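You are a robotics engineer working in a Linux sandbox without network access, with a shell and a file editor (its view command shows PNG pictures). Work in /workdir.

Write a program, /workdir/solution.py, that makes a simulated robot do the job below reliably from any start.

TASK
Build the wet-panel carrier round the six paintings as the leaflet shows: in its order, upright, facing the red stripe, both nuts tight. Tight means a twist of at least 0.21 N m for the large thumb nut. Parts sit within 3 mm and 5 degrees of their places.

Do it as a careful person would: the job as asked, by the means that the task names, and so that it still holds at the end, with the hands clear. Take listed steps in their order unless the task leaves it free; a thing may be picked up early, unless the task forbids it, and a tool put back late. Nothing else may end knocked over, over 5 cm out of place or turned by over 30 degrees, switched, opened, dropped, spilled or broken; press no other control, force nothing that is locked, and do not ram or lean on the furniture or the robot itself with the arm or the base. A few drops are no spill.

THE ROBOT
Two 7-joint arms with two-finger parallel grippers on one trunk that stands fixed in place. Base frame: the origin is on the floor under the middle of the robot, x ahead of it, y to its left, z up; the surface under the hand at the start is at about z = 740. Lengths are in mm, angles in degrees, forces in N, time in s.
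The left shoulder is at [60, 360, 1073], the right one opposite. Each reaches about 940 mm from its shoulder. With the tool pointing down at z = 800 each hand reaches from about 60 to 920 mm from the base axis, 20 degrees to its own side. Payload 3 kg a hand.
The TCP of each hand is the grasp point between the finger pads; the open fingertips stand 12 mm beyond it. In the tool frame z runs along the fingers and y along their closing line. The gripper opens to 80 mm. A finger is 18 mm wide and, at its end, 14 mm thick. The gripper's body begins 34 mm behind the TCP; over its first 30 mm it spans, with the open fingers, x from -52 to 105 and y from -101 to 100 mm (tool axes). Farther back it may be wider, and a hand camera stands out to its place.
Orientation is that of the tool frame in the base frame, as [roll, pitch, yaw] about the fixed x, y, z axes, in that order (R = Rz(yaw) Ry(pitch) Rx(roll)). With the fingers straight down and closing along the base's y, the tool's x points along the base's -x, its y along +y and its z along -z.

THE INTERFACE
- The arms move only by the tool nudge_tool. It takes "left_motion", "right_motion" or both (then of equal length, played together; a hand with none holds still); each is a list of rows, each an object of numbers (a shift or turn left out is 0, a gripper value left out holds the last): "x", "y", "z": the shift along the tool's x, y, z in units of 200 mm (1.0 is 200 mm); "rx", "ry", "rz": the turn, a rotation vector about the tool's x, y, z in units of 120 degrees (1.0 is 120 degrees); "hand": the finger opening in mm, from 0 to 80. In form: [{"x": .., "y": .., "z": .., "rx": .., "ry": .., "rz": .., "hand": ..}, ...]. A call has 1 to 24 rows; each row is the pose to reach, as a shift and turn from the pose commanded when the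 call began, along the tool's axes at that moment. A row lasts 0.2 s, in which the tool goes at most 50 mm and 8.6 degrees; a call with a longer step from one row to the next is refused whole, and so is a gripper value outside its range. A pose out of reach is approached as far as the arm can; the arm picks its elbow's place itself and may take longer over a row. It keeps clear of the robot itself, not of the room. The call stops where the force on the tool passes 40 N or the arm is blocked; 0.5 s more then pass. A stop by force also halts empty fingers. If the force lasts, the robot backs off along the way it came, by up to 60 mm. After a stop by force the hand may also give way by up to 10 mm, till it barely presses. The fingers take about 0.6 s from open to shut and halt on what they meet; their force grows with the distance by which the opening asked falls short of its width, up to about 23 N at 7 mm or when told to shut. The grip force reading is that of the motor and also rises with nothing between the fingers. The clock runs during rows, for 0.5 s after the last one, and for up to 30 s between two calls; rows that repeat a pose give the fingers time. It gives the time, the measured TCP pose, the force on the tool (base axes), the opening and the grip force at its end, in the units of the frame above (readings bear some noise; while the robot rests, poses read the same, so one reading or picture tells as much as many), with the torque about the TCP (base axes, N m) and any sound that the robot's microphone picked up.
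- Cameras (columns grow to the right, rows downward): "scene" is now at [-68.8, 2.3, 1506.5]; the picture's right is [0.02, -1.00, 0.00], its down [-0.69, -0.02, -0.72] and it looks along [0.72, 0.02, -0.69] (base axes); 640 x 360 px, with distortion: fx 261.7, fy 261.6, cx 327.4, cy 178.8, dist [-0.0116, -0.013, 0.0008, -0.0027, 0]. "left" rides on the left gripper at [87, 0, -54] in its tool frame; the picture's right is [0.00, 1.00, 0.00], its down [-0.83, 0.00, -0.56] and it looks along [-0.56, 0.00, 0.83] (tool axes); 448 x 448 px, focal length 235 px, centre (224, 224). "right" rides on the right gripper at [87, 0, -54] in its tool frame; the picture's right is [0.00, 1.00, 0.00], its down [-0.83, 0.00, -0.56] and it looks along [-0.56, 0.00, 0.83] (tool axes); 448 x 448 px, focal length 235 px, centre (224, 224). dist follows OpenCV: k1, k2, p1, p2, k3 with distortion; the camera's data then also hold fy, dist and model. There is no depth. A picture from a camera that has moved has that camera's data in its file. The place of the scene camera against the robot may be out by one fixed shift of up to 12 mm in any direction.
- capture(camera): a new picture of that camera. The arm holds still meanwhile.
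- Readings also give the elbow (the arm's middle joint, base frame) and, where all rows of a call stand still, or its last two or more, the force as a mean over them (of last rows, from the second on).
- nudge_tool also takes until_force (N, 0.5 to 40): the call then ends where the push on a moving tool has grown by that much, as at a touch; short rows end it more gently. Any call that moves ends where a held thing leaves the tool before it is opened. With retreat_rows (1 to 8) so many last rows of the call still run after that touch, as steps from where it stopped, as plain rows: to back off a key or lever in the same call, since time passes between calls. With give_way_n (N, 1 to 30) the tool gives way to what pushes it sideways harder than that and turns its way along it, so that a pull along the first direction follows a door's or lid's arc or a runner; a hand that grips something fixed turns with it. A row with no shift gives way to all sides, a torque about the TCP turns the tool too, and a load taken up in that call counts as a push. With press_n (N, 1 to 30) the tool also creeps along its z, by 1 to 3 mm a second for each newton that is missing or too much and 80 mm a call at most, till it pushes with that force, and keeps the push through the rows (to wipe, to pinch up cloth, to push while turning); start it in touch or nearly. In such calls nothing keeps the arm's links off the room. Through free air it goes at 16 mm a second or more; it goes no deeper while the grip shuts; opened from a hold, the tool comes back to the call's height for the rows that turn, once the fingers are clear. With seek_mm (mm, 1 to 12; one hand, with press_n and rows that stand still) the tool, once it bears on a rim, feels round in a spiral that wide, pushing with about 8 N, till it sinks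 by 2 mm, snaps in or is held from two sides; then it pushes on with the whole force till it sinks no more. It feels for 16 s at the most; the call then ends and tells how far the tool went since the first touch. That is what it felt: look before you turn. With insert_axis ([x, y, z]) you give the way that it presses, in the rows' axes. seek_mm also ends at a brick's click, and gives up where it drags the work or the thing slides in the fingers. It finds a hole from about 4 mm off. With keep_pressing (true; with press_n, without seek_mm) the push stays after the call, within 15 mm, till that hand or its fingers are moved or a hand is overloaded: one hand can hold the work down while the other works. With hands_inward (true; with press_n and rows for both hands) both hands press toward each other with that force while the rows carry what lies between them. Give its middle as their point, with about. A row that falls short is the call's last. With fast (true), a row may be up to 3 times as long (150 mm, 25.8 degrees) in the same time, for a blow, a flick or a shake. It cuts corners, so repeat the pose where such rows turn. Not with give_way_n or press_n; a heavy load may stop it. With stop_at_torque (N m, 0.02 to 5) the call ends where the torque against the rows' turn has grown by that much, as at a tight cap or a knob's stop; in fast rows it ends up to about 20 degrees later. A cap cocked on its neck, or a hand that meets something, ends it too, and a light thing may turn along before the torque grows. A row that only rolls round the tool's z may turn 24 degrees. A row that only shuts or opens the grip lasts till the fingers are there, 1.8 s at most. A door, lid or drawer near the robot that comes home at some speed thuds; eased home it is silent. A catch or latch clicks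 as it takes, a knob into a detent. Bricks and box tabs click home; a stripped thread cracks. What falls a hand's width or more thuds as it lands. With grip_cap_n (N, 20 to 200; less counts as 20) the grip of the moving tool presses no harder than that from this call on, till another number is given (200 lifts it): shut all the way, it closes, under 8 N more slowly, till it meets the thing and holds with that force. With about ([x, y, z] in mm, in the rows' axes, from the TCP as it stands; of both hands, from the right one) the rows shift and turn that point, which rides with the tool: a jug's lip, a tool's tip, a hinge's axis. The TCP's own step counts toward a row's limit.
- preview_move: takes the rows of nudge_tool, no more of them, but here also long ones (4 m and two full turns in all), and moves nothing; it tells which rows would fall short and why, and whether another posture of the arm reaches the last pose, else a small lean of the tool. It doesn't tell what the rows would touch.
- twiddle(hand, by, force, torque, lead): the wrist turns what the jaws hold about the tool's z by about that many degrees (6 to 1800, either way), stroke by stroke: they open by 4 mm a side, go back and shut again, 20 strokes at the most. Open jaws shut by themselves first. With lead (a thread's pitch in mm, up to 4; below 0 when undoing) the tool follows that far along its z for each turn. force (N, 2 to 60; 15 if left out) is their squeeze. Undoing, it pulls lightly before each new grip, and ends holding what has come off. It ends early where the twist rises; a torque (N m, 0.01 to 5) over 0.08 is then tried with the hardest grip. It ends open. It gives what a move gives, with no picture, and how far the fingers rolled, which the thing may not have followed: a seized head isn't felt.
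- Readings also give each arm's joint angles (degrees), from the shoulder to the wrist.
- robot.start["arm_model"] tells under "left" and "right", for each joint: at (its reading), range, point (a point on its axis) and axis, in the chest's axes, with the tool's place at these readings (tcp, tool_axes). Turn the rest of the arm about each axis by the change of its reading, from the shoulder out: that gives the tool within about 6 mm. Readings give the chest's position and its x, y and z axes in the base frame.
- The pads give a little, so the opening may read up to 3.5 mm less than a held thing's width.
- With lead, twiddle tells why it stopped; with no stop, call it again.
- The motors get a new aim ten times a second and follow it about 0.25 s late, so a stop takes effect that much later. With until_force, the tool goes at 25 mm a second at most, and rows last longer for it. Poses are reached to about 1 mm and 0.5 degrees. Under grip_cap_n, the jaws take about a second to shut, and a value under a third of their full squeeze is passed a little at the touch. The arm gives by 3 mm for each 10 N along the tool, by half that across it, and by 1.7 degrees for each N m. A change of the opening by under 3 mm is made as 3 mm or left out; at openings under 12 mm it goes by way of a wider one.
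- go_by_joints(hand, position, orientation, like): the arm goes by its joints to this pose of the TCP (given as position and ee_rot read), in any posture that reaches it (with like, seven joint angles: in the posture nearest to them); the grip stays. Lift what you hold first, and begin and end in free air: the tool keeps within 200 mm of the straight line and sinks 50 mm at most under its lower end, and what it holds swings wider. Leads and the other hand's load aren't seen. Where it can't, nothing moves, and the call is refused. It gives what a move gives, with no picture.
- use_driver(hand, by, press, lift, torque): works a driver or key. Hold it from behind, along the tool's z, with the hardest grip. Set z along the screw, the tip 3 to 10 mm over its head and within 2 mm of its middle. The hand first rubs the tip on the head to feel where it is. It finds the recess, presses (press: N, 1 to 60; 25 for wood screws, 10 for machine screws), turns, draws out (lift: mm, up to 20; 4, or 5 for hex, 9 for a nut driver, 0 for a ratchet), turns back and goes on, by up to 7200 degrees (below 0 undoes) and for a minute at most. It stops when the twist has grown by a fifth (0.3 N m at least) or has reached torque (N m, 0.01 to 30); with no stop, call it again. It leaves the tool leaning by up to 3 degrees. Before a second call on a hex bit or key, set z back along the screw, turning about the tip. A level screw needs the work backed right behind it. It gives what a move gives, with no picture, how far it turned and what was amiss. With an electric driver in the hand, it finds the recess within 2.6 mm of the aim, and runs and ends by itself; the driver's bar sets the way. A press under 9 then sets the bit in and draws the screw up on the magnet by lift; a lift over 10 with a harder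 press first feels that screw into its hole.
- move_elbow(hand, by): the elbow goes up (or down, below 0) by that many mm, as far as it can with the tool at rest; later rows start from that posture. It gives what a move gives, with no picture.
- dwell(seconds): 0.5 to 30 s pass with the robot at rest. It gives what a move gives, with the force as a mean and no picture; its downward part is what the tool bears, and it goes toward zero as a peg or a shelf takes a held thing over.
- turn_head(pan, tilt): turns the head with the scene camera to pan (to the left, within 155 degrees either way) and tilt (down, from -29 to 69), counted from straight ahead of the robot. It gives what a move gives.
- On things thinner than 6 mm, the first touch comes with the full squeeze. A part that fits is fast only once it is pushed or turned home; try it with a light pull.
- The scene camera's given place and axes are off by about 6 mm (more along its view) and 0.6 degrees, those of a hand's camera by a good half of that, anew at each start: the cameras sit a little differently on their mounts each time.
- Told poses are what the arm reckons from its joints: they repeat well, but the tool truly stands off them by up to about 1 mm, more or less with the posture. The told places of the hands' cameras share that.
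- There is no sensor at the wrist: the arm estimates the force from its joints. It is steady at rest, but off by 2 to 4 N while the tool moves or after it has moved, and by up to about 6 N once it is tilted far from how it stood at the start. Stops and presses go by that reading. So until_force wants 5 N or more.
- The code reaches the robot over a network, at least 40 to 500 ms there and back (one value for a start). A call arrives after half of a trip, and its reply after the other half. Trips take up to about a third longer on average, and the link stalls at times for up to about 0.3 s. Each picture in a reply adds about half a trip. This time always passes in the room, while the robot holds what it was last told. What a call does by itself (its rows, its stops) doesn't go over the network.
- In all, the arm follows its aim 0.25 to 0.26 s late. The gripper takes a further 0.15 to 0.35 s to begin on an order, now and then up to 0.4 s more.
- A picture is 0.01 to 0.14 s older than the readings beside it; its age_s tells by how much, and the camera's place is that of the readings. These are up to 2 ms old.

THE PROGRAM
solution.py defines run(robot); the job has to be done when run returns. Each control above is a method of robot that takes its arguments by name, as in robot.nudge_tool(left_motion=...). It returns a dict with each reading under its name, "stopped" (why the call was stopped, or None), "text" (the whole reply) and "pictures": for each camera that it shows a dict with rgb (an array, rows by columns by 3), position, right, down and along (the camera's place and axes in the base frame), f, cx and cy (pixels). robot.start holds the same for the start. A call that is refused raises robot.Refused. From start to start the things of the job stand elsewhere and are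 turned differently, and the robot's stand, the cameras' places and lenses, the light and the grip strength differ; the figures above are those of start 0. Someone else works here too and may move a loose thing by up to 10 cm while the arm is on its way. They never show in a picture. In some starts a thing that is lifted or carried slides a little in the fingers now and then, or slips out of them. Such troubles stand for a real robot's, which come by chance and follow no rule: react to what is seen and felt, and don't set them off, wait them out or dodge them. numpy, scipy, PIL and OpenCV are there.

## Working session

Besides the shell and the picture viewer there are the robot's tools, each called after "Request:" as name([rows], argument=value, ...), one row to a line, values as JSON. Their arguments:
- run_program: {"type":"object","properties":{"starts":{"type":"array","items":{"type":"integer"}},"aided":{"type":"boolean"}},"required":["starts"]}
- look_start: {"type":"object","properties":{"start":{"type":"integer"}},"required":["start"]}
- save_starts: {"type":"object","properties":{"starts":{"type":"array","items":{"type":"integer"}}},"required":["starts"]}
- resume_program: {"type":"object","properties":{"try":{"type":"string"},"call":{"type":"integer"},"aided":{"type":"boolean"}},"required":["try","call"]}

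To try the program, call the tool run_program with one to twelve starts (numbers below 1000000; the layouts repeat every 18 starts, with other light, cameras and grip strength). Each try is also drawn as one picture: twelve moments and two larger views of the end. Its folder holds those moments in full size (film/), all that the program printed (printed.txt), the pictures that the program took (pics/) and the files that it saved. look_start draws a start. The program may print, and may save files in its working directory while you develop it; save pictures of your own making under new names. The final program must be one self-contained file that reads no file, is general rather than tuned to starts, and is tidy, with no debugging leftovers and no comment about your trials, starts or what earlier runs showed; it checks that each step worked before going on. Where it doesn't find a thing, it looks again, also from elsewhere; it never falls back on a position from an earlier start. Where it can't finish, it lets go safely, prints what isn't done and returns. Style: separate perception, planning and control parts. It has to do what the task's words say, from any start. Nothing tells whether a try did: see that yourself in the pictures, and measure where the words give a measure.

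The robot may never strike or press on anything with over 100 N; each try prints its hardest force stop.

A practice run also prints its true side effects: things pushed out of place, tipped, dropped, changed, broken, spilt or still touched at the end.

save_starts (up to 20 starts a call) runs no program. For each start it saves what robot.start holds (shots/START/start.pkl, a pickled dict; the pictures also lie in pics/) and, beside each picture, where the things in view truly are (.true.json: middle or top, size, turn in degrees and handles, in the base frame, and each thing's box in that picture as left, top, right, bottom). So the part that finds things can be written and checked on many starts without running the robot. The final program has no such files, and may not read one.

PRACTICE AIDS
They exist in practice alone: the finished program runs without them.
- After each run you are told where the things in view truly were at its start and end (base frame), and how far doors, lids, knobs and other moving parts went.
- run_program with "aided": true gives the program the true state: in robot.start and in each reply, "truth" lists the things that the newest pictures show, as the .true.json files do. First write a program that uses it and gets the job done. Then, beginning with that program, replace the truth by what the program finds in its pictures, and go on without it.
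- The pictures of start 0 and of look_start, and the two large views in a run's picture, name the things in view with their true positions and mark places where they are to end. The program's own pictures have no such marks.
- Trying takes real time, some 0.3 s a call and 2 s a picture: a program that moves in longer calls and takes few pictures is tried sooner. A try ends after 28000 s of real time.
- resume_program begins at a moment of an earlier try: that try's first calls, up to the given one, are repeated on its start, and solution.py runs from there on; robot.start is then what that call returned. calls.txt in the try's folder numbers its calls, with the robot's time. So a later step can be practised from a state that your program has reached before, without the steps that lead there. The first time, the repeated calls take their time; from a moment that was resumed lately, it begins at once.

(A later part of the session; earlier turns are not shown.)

Request:
run_program(starts=[150,151,152,153,154,155], aided=true)

```text
start 150: the program ran to its end; ended at 604 s after 360 calls; force stops 0; side effects: none; picture: runs/055_start150/film.png
truly, at the start (base frame, mm): carrier floor middle [642.0, 29.0, 816.0], turned 4.0 degrees; grooved end wall middle [632.0, 439.0, 805.0], turned -54.0 degrees; plywood guard middle [687.0, 234.0, 763.0], turned -100.0 degrees; grooved end wall middle [702.0, -440.0, 805.0], turned 100.0 degrees; plywood guard middle [472.0, -198.0, 763.0], turned -97.0 degrees; landscape painting middle [571.0, -209.0, 795.0], turned -97.0 degrees; landscape painting middle [727.0, 228.0, 795.0], turned -100.0 degrees; landscape painting middle [631.0, -216.0, 795.0], turned -97.0 degrees; landscape painting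 middle [845.0, 208.0, 795.0], turned -100.0 degrees; landscape painting middle [512.0, -202.0, 795.0], turned -97.0 degrees; landscape painting middle [786.0, 218.0, 795.0], turned -100.0 degrees; clamping bar middle [450.0, 63.0, 746.0], turned -91.0 degrees; carrying handle middle [511.0, 276.0, 767.0], turned 93.0 degrees; large thumb nut middle [583.0, -368.0, 747.0], turned 123.0 degrees; large thumb nut middle [814.0, -307.0, 747.0], turned -82.0 degrees; slotted drying block middle [552.0, -207.0, 750.0], turned -97.0 degrees
truly, at the end (base frame, mm): carrier floor middle [641.0, 6.0, 816.0], turned -7.0 degrees; grooved end wall middle [719.0, -3.0, 804.0], turned 173.0 degrees; plywood guard middle [633.0, -56.0, 773.0], turned -7.0 degrees; grooved end wall middle [564.0, 16.0, 804.0], turned -7.0 degrees; plywood guard middle [649.0, 69.0, 773.0], turned 173.0 degrees; landscape painting middle [648.0, 51.0, 805.0], turned -7.0 degrees; landscape painting middle [708.0, 231.0, 795.0], turned -100.0 degrees; landscape painting middle [632.0, -216.0, 795.0], turned -96.0 degrees; landscape painting middle [827.0, 211.0, 795.0], turned -100.0 degrees; landscape painting middle [512.0, -202.0, 795.0], turned -96.0 degrees; landscape painting middle [768.0, 221.0, 795.0], turned -100.0 degrees; clamping bar middle [450.0, 63.0, 746.0], turned -91.0 degrees; carrying handle middle [511.0, 276.0, 767.0], turned 93.0 degrees; large thumb nut middle [583.0, -368.0, 747.0], turned 123.0 degrees; large thumb nut middle [814.0, -307.0, 747.0], turned -82.0 degrees; slotted drying block middle [748.0, 224.0, 750.0], turned -100.0 degrees
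Trouble: let fall
seated purple painting

start 151: the program ran to its end; ended at 1499 s after 821 calls; force stops 0; side effects: pc purple on the floor; picture: runs/055_start151/film.png
truly, at the start (base frame, mm): carrier floor middle [737.0, 54.0, 816.0], turned -173.0 degrees; grooved end wall middle [713.0, 529.0, 805.0], turned -89.0 degrees; plywood guard middle [730.0, 319.0, 763.0], turned -59.0 degrees; grooved end wall middle [661.0, -354.0, 805.0], turned 111.0 degrees; plywood guard middle [681.0, -185.0, 763.0], turned -90.0 degrees; landscape painting middle [781.0, -184.0, 795.0], turned -90.0 degrees; landscape painting middle [764.0, 339.0, 795.0], turned -59.0 degrees; landscape painting middle [841.0, -184.0, 795.0], turned -90.0 degrees; landscape painting middle [867.0, 401.0, 795.0], turned -59.0 degrees; landscape painting middle [721.0, -184.0, 795.0], turned -90.0 degrees; landscape painting middle [816.0, 370.0, 795.0], turned -59.0 degrees; clamping bar middle [560.0, 100.0, 746.0], turned -90.0 degrees; carrying handle middle [497.0, 198.0, 767.0], turned 95.0 degrees; large thumb nut middle [577.0, -146.0, 747.0], turned 17.0 degrees; large thumb nut middle [492.0, -283.0, 747.0], turned -7.0 degrees; mortised block middle [661.0, -354.0, 748.0], turned -69.0 degrees
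truly, at the end (base frame, mm): carrier floor middle [659.0, 25.0, 816.0], turned -171.0 degrees; grooved end wall middle [582.0, 13.0, 804.0], turned 9.0 degrees; plywood guard middle [668.0, -38.0, 773.0], turned 9.0 degrees; grooved end wall middle [736.0, 37.0, 804.0], turned -171.0 degrees; plywood guard middle [650.0, 87.0, 773.0], turned -172.0 degrees; landscape painting middle [229.0, -236.0, 7.0], turned -108.0 degrees; landscape painting middle [748.0, 329.0, 795.0], turned -59.0 degrees; landscape painting middle [843.0, -185.0, 795.0], turned -90.0 degrees; landscape painting middle [852.0, 391.0, 795.0], turned -59.0 degrees; landscape painting middle [721.0, -185.0, 795.0], turned -90.0 degrees; landscape painting middle [800.0, 360.0, 795.0], turned -59.0 degrees; clamping bar middle [607.0, 266.0, 746.0], turned -90.0 degrees; carrying handle middle [481.0, 191.0, 767.0], turned 90.0 degrees; large thumb nut middle [577.0, -146.0, 747.0], turned 17.0 degrees; large thumb nut middle [492.0, -283.0, 747.0], turned -7.0 degrees
Trouble: let fall
Trouble: the right hand fell short
Trouble: the right hand fell short
solution.py:2499: UserWarning: Gimbal lock detected. Setting third angle to zero since it is not possible to uniquely determine all angles.
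  note("rescue", part, plan, self)  #dbg
Trouble: the purple painting isn't where it was
Trouble: can't make out the purple painting
Trouble: can't make out the purple painting
Not done: purple painting, blue painting, green painting, yellow painting, orange painting, red painting, bar, handle, nut, tightening the nuts

start 152: the program ran to its end; ended at 801 s after 488 calls; force stops 0; side effects: none; picture: runs/055_start152/film.png
truly, at the start (base frame, mm): carrier floor middle [798.0, 53.0, 816.0], turned -175.0 degrees; grooved end wall middle [734.0, 507.0, 805.0], turned -107.0 degrees; plywood guard middle [684.0, 339.0, 763.0], turned -94.0 degrees; grooved end wall middle [706.0, -345.0, 805.0], turned 65.0 degrees; plywood guard middle [729.0, -156.0, 763.0], turned -88.0 degrees; landscape painting middle [829.0, -152.0, 795.0], turned -88.0 degrees; landscape painting middle [724.0, 336.0, 795.0], turned -94.0 degrees; landscape painting middle [889.0, -150.0, 795.0], turned -88.0 degrees; landscape painting middle [844.0, 327.0, 795.0], turned -94.0 degrees; landscape painting middle [769.0, -154.0, 795.0], turned -88.0 degrees; landscape painting middle [784.0, 332.0, 795.0], turned -94.0 degrees; clamping bar middle [563.0, 143.0, 746.0], turned -106.0 degrees; carrying handle middle [583.0, 481.0, 767.0], turned 88.0 degrees; large thumb nut middle [469.0, 74.0, 747.0], turned -99.0 degrees; large thumb nut middle [511.0, -41.0, 747.0], turned -62.0 degrees; slotted drying block middle [764.0, 333.0, 750.0], turned -94.0 degrees
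truly, at the end (base frame, mm): carrier floor middle [678.0, 54.0, 816.0], turned -176.0 degrees; grooved end wall middle [756.0, 59.0, 804.0], turned -176.0 degrees; plywood guard middle [674.0, 116.0, 773.0], turned -176.0 degrees; grooved end wall middle [601.0, 49.0, 804.0], turned 4.0 degrees; plywood guard middle [682.0, -9.0, 773.0], turned -176.0 degrees; landscape painting middle [747.0, -159.0, 762.0], turned -88.0 degrees; landscape painting middle [724.0, 336.0, 795.0], turned -94.0 degrees; landscape painting middle [815.0, -152.0, 795.0], turned -88.0 degrees; landscape painting middle [844.0, 327.0, 795.0], turned -94.0 degrees; landscape painting middle [692.0, -157.0, 795.0], turned -88.0 degrees; landscape painting middle [784.0, 332.0, 795.0], turned -94.0 degrees; clamping bar middle [568.0, 191.0, 746.0], turned 180.0 degrees; carrying handle middle [583.0, 481.0, 767.0], turned 88.0 degrees; large thumb nut middle [469.0, 74.0, 747.0], turned -99.0 degrees; large thumb nut middle [511.0, -41.0, 747.0], turned -62.0 degrees
Trouble: the left hand fell short
Trouble: let fall
Trouble: the purple painting lies where it can't be had
Trouble: the purple painting lies where it can't be had
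Trouble: the purple painting lies where it can't be had
Trouble: the purple painting lies where it can't be had
Not done: purple painting, blue painting, green painting, yellow painting, orange painting, red painting, bar, handle, nut, tightening the nuts

start 153: the program ran to its end; ended at 830 s after 478 calls; force stops 0; side effects: none; picture: runs/055_start153/film.png
truly, at the start (base frame, mm): carrier floor middle [662.0, 31.0, 816.0], turned -91.0 degrees; grooved end wall middle [565.0, 448.0, 805.0], turned -97.0 degrees; plywood guard middle [529.0, 310.0, 763.0], turned -102.0 degrees; grooved end wall middle [575.0, -429.0, 805.0], turned 72.0 degrees; plywood guard middle [564.0, -289.0, 763.0], turned -77.0 degrees; landscape painting middle [661.0, -267.0, 795.0], turned -77.0 degrees; landscape painting middle [568.0, 301.0, 795.0], turned -102.0 degrees; landscape painting middle [720.0, -253.0, 795.0], turned -77.0 degrees; landscape painting middle [685.0, 276.0, 795.0], turned -102.0 degrees; landscape painting middle [603.0, -280.0, 795.0], turned -77.0 degrees; landscape painting middle [627.0, 289.0, 795.0], turned -102.0 degrees; clamping bar middle [491.0, -45.0, 746.0], turned 111.0 degrees; carrying handle middle [453.0, 239.0, 767.0], turned -88.0 degrees; large thumb nut middle [478.0, -205.0, 747.0], turned 178.0 degrees; large thumb nut middle [776.0, -386.0, 747.0], turned -111.0 degrees; slotted drying block middle [607.0, 293.0, 750.0], turned -102.0 degrees
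truly, at the end (base frame, mm): carrier floor middle [662.0, 31.0, 816.0], turned -91.0 degrees; grooved end wall middle [664.0, 109.0, 804.0], turned -91.0 degrees; plywood guard middle [599.0, 33.0, 773.0], turned -91.0 degrees; grooved end wall middle [661.0, -47.0, 804.0], turned 89.0 degrees; plywood guard middle [725.0, 29.0, 773.0], turned -91.0 degrees; landscape painting middle [631.0, -273.0, 797.0], turned -77.0 degrees; landscape painting middle [568.0, 301.0, 795.0], turned -102.0 degrees; landscape painting middle [720.0, -254.0, 795.0], turned -77.0 degrees; landscape painting middle [685.0, 276.0, 795.0], turned -102.0 degrees; landscape painting middle [600.0, -281.0, 795.0], turned -77.0 degrees; landscape painting middle [627.0, 289.0, 795.0], turned -102.0 degrees; clamping bar middle [491.0, -45.0, 746.0], turned 111.0 degrees; carrying handle middle [453.0, 239.0, 767.0], turned -88.0 degrees; large thumb nut middle [478.0, -205.0, 747.0], turned 178.0 degrees; large thumb nut middle [776.0, -386.0, 747.0], turned -111.0 degrees
Trouble: let fall
Trouble: the purple painting lies where it can't be had
Trouble: the purple painting lies where it can't be had
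Trouble: the purple painting lies where it can't be had
Trouble: the purple painting lies where it can't be had
Trouble: the purple painting lies where it can't be had
Not done: purple painting, blue painting, green painting, yellow painting, orange painting, red painting, bar, handle, nut, tightening the nuts

start 154: the program ran to its end; ended at 1114 s after 626 calls; force stops 0; side effects: none; picture: runs/055_start154/film.png
truly, at the start (base frame, mm): carrier floor middle [782.0, 219.0, 816.0], turned -83.0 degrees; grooved end wall middle [719.0, 607.0, 805.0], turned -92.0 degrees; plywood guard middle [647.0, 478.0, 763.0], turned -88.0 degrees; grooved end wall middle [882.0, -231.0, 805.0], turned 78.0 degrees; plywood guard middle [627.0, -95.0, 763.0], turned -79.0 degrees; landscape painting middle [725.0, -75.0, 795.0], turned -79.0 degrees; landscape painting middle [687.0, 480.0, 795.0], turned -88.0 degrees; landscape painting middle [784.0, -63.0, 795.0], turned -79.0 degrees; landscape painting middle [806.0, 484.0, 795.0], turned -88.0 degrees; landscape painting middle [666.0, -87.0, 795.0], turned -79.0 degrees; landscape painting middle [746.0, 482.0, 795.0], turned -88.0 degrees; clamping bar middle [609.0, 197.0, 746.0], turned -92.0 degrees; carrying handle middle [572.0, 450.0, 767.0], turned -103.0 degrees; large thumb nut middle [535.0, 273.0, 747.0], turned 49.0 degrees; large thumb nut middle [538.0, 207.0, 747.0], turned -26.0 degrees
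truly, at the end (base frame, mm): carrier floor middle [642.0, 145.0, 816.0], turned -124.0 degrees; grooved end wall middle [685.0, 211.0, 804.0], turned -124.0 degrees; plywood guard middle [589.0, 181.0, 773.0], turned -124.0 degrees; grooved end wall middle [599.0, 81.0, 804.0], turned 56.0 degrees; plywood guard middle [694.0, 110.0, 773.0], turned -124.0 degrees; landscape painting middle [690.0, -95.0, 762.0], turned -60.0 degrees; landscape painting middle [686.0, 480.0, 795.0], turned -88.0 degrees; landscape painting middle [764.0, -66.0, 795.0], turned -81.0 degrees; landscape painting middle [806.0, 484.0, 795.0], turned -88.0 degrees; landscape painting middle [601.0, -200.0, 756.0], turned -3.0 degrees; landscape painting middle [746.0, 482.0, 795.0], turned -88.0 degrees; clamping bar middle [542.0, -134.0, 746.0], turned 90.0 degrees; carrying handle middle [572.0, 450.0, 767.0], turned -103.0 degrees; large thumb nut middle [535.0, 273.0, 747.0], turned 49.0 degrees; large thumb nut middle [538.0, 207.0, 747.0], turned -26.0 degrees
Trouble: let fall
Trouble: the right hand fell short
Trouble: can't make out the rack
Trouble: can't make out the rack
Not done: purple painting, blue painting, green painting, yellow painting, orange painting, red painting, bar, handle, nut, tightening the nuts

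start 155: the program ran to its end; ended at 937 s after 519 calls; force stops 0; side effects: none; picture: runs/055_start155/film.png
truly, at the start (base frame, mm): carrier floor middle [709.0, 200.0, 816.0], turned -117.0 degrees; grooved end wall middle [747.0, 634.0, 805.0], turned -86.0 degrees; plywood guard middle [552.0, 476.0, 763.0], turned -86.0 degrees; grooved end wall middle [672.0, -232.0, 805.0], turned 78.0 degrees; plywood guard middle [665.0, -66.0, 763.0], turned -105.0 degrees; landscape painting middle [761.0, -92.0, 795.0], turned -105.0 degrees; landscape painting middle [592.0, 479.0, 795.0], turned -86.0 degrees; landscape painting middle [819.0, -108.0, 795.0], turned -105.0 degrees; landscape painting middle [712.0, 488.0, 795.0], turned -86.0 degrees; landscape painting middle [703.0, -77.0, 795.0], turned -105.0 degrees; landscape painting middle [652.0, 483.0, 795.0], turned -86.0 degrees; clamping bar middle [527.0, 147.0, 746.0], turned -97.0 degrees; carrying handle middle [435.0, 486.0, 767.0], turned -99.0 degrees; large thumb nut middle [451.0, -9.0, 747.0], turned -138.0 degrees; large thumb nut middle [454.0, 165.0, 747.0], turned -14.0 degrees; slotted drying block middle [632.0, 482.0, 750.0], turned -86.0 degrees
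truly, at the end (base frame, mm): carrier floor middle [633.0, 129.0, 816.0], turned -128.0 degrees; grooved end wall middle [681.0, 191.0, 804.0], turned -128.0 degrees; plywood guard middle [583.0, 168.0, 773.0], turned -128.0 degrees; grooved end wall middle [585.0, 68.0, 804.0], turned 52.0 degrees; plywood guard middle [682.0, 91.0, 773.0], turned -128.0 degrees; landscape painting middle [791.0, -100.0, 797.0], turned -105.0 degrees; landscape painting middle [592.0, 479.0, 795.0], turned -86.0 degrees; landscape painting middle [822.0, -109.0, 795.0], turned -105.0 degrees; landscape painting middle [712.0, 488.0, 795.0], turned -86.0 degrees; landscape painting middle [704.0, -77.0, 795.0], turned -105.0 degrees; landscape painting middle [652.0, 483.0, 795.0], turned -86.0 degrees; clamping bar middle [503.0, 317.0, 746.0], turned 0.0 degrees; carrying handle middle [435.0, 486.0, 767.0], turned -99.0 degrees; large thumb nut middle [451.0, -9.0, 747.0], turned -138.0 degrees; large thumb nut middle [454.0, 165.0, 747.0], turned -14.0 degrees
Trouble: let fall
Trouble: the purple painting lies where it can't be had
Trouble: the purple painting lies where it can't be had
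Trouble: the purple painting lies where it can't be had
Trouble: the purple painting lies where it can't be had
Trouble: the purple painting lies where it can't be had
Not done: purple painting, blue painting, green painting, yellow painting, orange painting, red painting, bar, handle, nut, tightening the nuts
```

```bash
cd /workdir; ls; wc -l src/*.py; ls runs | tail -20; cat dev/mk.sh; cat dev/y.py; cat dev/k1.py; cat dev/e61.py
```

```text
__pycache__
dev
pics
runs
shots
solution.py
src
start0
tmp
   329 src/a_model.py
   281 src/b_vision.py
   512 src/c_finding.py
   246 src/d_geometry.py
   568 src/e_planning.py
   153 src/f_control.py
   214 src/g_bench.py
   530 src/h_job.py
  2833 total
053_start136
053_start137
054_start138
054_start139
054_start140
054_start141
054_start142
054_start143
054_start144
054_start145
054_start146
054_start147
054_start148
054_start149
055_start150
055_start151
055_start152
055_start153
055_start154
055_start155
#!/bin/bash
cd /workdir; cat src/[a-z]_*.py dev/x.py "$@" > solution.py; python -m py_compile solution.py
# ---- notes for the whole job
job_run = run
HELDS = []
def true_of(part, tools=None, n=1):
    T = [t for s in SHOTS[-n:] for t in s[2].get('truth') or []]
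    if not T: return ''
    W = part.world(tools); lo, hi = part.shape.bounds; c = apply(W, (lo + hi) / 2)
    word = {'nut': 'nut', 'rack': 'slotted', 'stand': 'mortised'}.get(part.kind, part.kind)
    C = [t for t in T if word in t['name']]
    if not C: return 'T none'
    t = min(C, key=lambda t: np.linalg.norm(np.array(t['centre']) - c))
    return 'T d%s yaw %.1f tilt %s' % (np.round(np.array(t['centre']) - c, 1), wrap(t['yaw'] - yaw_of(W), 180), t['tilt'])
def note(tag, *a):
    r = lambda x, n=2: np.round(x, n)
    if tag == 'survey':
        log('N survey', a[0], ' '.join('%s %s' % (d[0], r(max([x[0] for x in d[1]], default=0))) if d[0] not in ('colours', 'details', 'follow', 'site', 'fallen', 'twins') else str([r(x) if not isinstance(x, str) else x for x in d[1:]]) if d[0] in ('details', 'follow') else '' for d in DEBUG)); DEBUG.clear()
        log('N   ', [(p.name, *r([*p.pose[:2, 3], yaw_of(p.pose)], 0).astype(int).tolist()) for p in a[1].parts if p.parent is None], [to_twist(c.pose) for c in a[1].arms.cameras.values()])
    elif tag == 'sight':
        p, before, V, b = a; log('N sight', p.name, 'base', r(p.base.shift_since(before[0])[[0, 1, 5]], 1), 'own', r(p.shift_since(before[1]), 1) if p is not p.base else '', r(support(V, b.parts, p)), true_of(p))
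    elif tag == 'loose':
        if a[1] < .45: log('N loose', a[0].name, r(a[1]))
    elif tag == 'held':
        p, g, ans, b = a; k = int(np.argmax([x[0] for x in ans])); keep = p.pose; p.pose = ans[k][2]
        HELDS.append((len(SHOTS) - 1, p.kind, g, [(q.kind, q.pose, b.parts.index(q.parent) if isinstance(q.parent, Part) else q.parent, q.name) for q in b.parts], {n: c.pose for n, c in b.arms.cameras.items()})); pickle.dump(HELDS, open('helds.pkl', 'wb'))
        log('N held' if k or ans[0][0] < .5 else 'N hold', p.name, 'k', k, r([ans[0][0], ans[k][0]]), r(to_twist(p.pose @ inverse(g))[[0, 2, 4]], 1), true_of(p, b.arms.tools)); p.pose = keep
    elif tag == 'over':
        p, base, before, V, b = a; log('N over', p.name, r(p.shift_since(before[0]), 1), r(support(V, b.parts, p)[0]), 'base', r(base.shift_since(before[1])[[0, 1, 5]], 1), true_of(p, b.arms.tools))
    elif tag == 'floor':
        f, pose, sh = a; d = f.shift_since(pose)[[0, 1, 5]]
        if sh < .55 or np.abs(d).max() > 1.5: log('N floor', r(d, 1), r(sh), true_of(f))
    elif tag == 'seat':
        log('N seat', a[0].name, [(float(r(s)), r(to_twist(inverse(a[1]) @ P)[[2, 4]], 1).tolist()) for s, P in a[2]])
    elif tag == 'confirm':
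        log('N confirm', a[0].name, r(a[1], 1), true_of(a[0]))
    elif tag == 'plan':
        log('N plan', None if a[0] is None else [(c.part.name, r([*(c.goal - c.part.pose)[:2, 3], wrap(yaw_of(c.goal) - yaw_of(c.part.pose))], 0).astype(int).tolist()) for c in a[0]]); DEBUG.clear()
    elif tag == 'choice':
        c, j = a; log('N == choice', c.part.name, c.hand, r(c.cost, 1), c.grip and (c.grip.end, c.grip.cost), 'call', j.arms.robot.n); dump(j.arms, j.parts, 'c%d' % j.arms.robot.n); pickle.dump(j.bench.area, open('area.pkl', 'wb')); pickle.dump(j.bench.front, open('front.pkl', 'wb'))
    elif tag == 'fallen':
        p, found, V, b = a; G = [d[1] for d in DEBUG if d[0] == 'fallen'][-1:] or [[]]; tw = [r(d[1]) for d in DEBUG if d[0] == 'twins'][-1:]; DEBUG[:] = [d for d in DEBUG if d[0] not in ('fallen', 'twins')]
        log('N fallen', p.name, found, 'views', len(V), p.parent and p.parent.kind, r(middle_of(p), 0), 'tilt %.0f' % tilt_of(p.world()), [(round(g.gain), float(r(g.share))) for g in G[0][:2]], tw, true_of(p, n=len(V)))
    elif tag == 'rescue':
        p, plan, j = a; dump(j.arms, j.parts, 'c%d' % j.arms.robot.n); pickle.dump(j.bench.front, open('front.pkl', 'wb'))
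        log('N == rescue', 'call', j.arms.robot.n, type(plan).__name__, plan and (plan.part.name if isinstance(plan, Chore) else (plan.hand, desc(plan.spot)) if isinstance(plan, Carry) else (plan.hand, len(plan.poses), r(apply(plan.poses[-1] @ inverse(plan.poses[0]), middle_of(p)), 0), r(yaw_of(plan.poses[-1] @ inverse(plan.poses[0])), 0))))
    elif tag == 'level':
        log('N level', a[0].name, r(a[1], 1))
    elif tag == 'nutfit':
        n, V, b = a; log('N nutfit', r(n.pose[2, 3], 1), r(support(V, b.parts, n)), true_of(n))
    elif tag == 'stroke':
        log('N stroke', a[0], a[1][2])
    elif tag == 'trouble':
        import traceback; log('N !!!! trouble', a[0], [f.name for f in traceback.extract_tb(a[0].__traceback__)][1:])
    else: log('N', tag, *[x.name if isinstance(x, Part) else r(x, 1) if isinstance(x, (float, np.ndarray)) else x for x in a])
def run(robot):
    try: job_run(Spy(robot))
    finally: save_shots()
KINDS = ['wall', 'guard', 'painting']
# practice only: one slab is let fall during the rise, and the job goes on till that slab is seated
class Enough(Exception): pass
_travel, _confirm, PLAN = Arms.travel, Job.confirm, {}
def travel(self, room, goal, gap=None):
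    held = [p for p in room.load if p.held]
    if held and 'part' not in PLAN and held[0].kind == PLAN['kind'] and self.aims[room.hand][2, 3] < 900 and goal[2, 3] > 850:
        p, h, rng = held[0], room.hand, PLAN['rng']; PLAN['part'] = p
        slab = p.world(self.tools) @ SLABS[p.kind][0]
        self.move(h, raised(self.aims[h], rng.uniform(130, 170)))
        self.move(h, frame(*slab[:3, 1] * rng.choice([-1, 1]) * rng.uniform(3, 7)) @ self.aims[h] @ frame(roll=rng.choice([-1, 1]) * PLAN['tilt']))
        self.grip(h, self.gaps[h] + 8); self.grip(h, 0); log('N dropped', p.name)
        raise Trouble('let fall')
    return _travel(self, room, goal, gap)
def confirm(self, hand, part, seat):
    _confirm(self, hand, part, seat)
    if part is PLAN.get('part'): raise Enough
Arms.travel, Job.confirm = travel, confirm
def run(robot):
    rng = np.random.default_rng(int(abs(robot.start['left_position'][0] * 10)))
    kind = KINDS[rng.integers(len(KINDS))]
    PLAN.update(rng=rng, kind=kind, tilt=6)
    try: job_run(Spy(robot))
    except Enough: print('seated', PLAN['part'].name)
    finally: save_shots()
```

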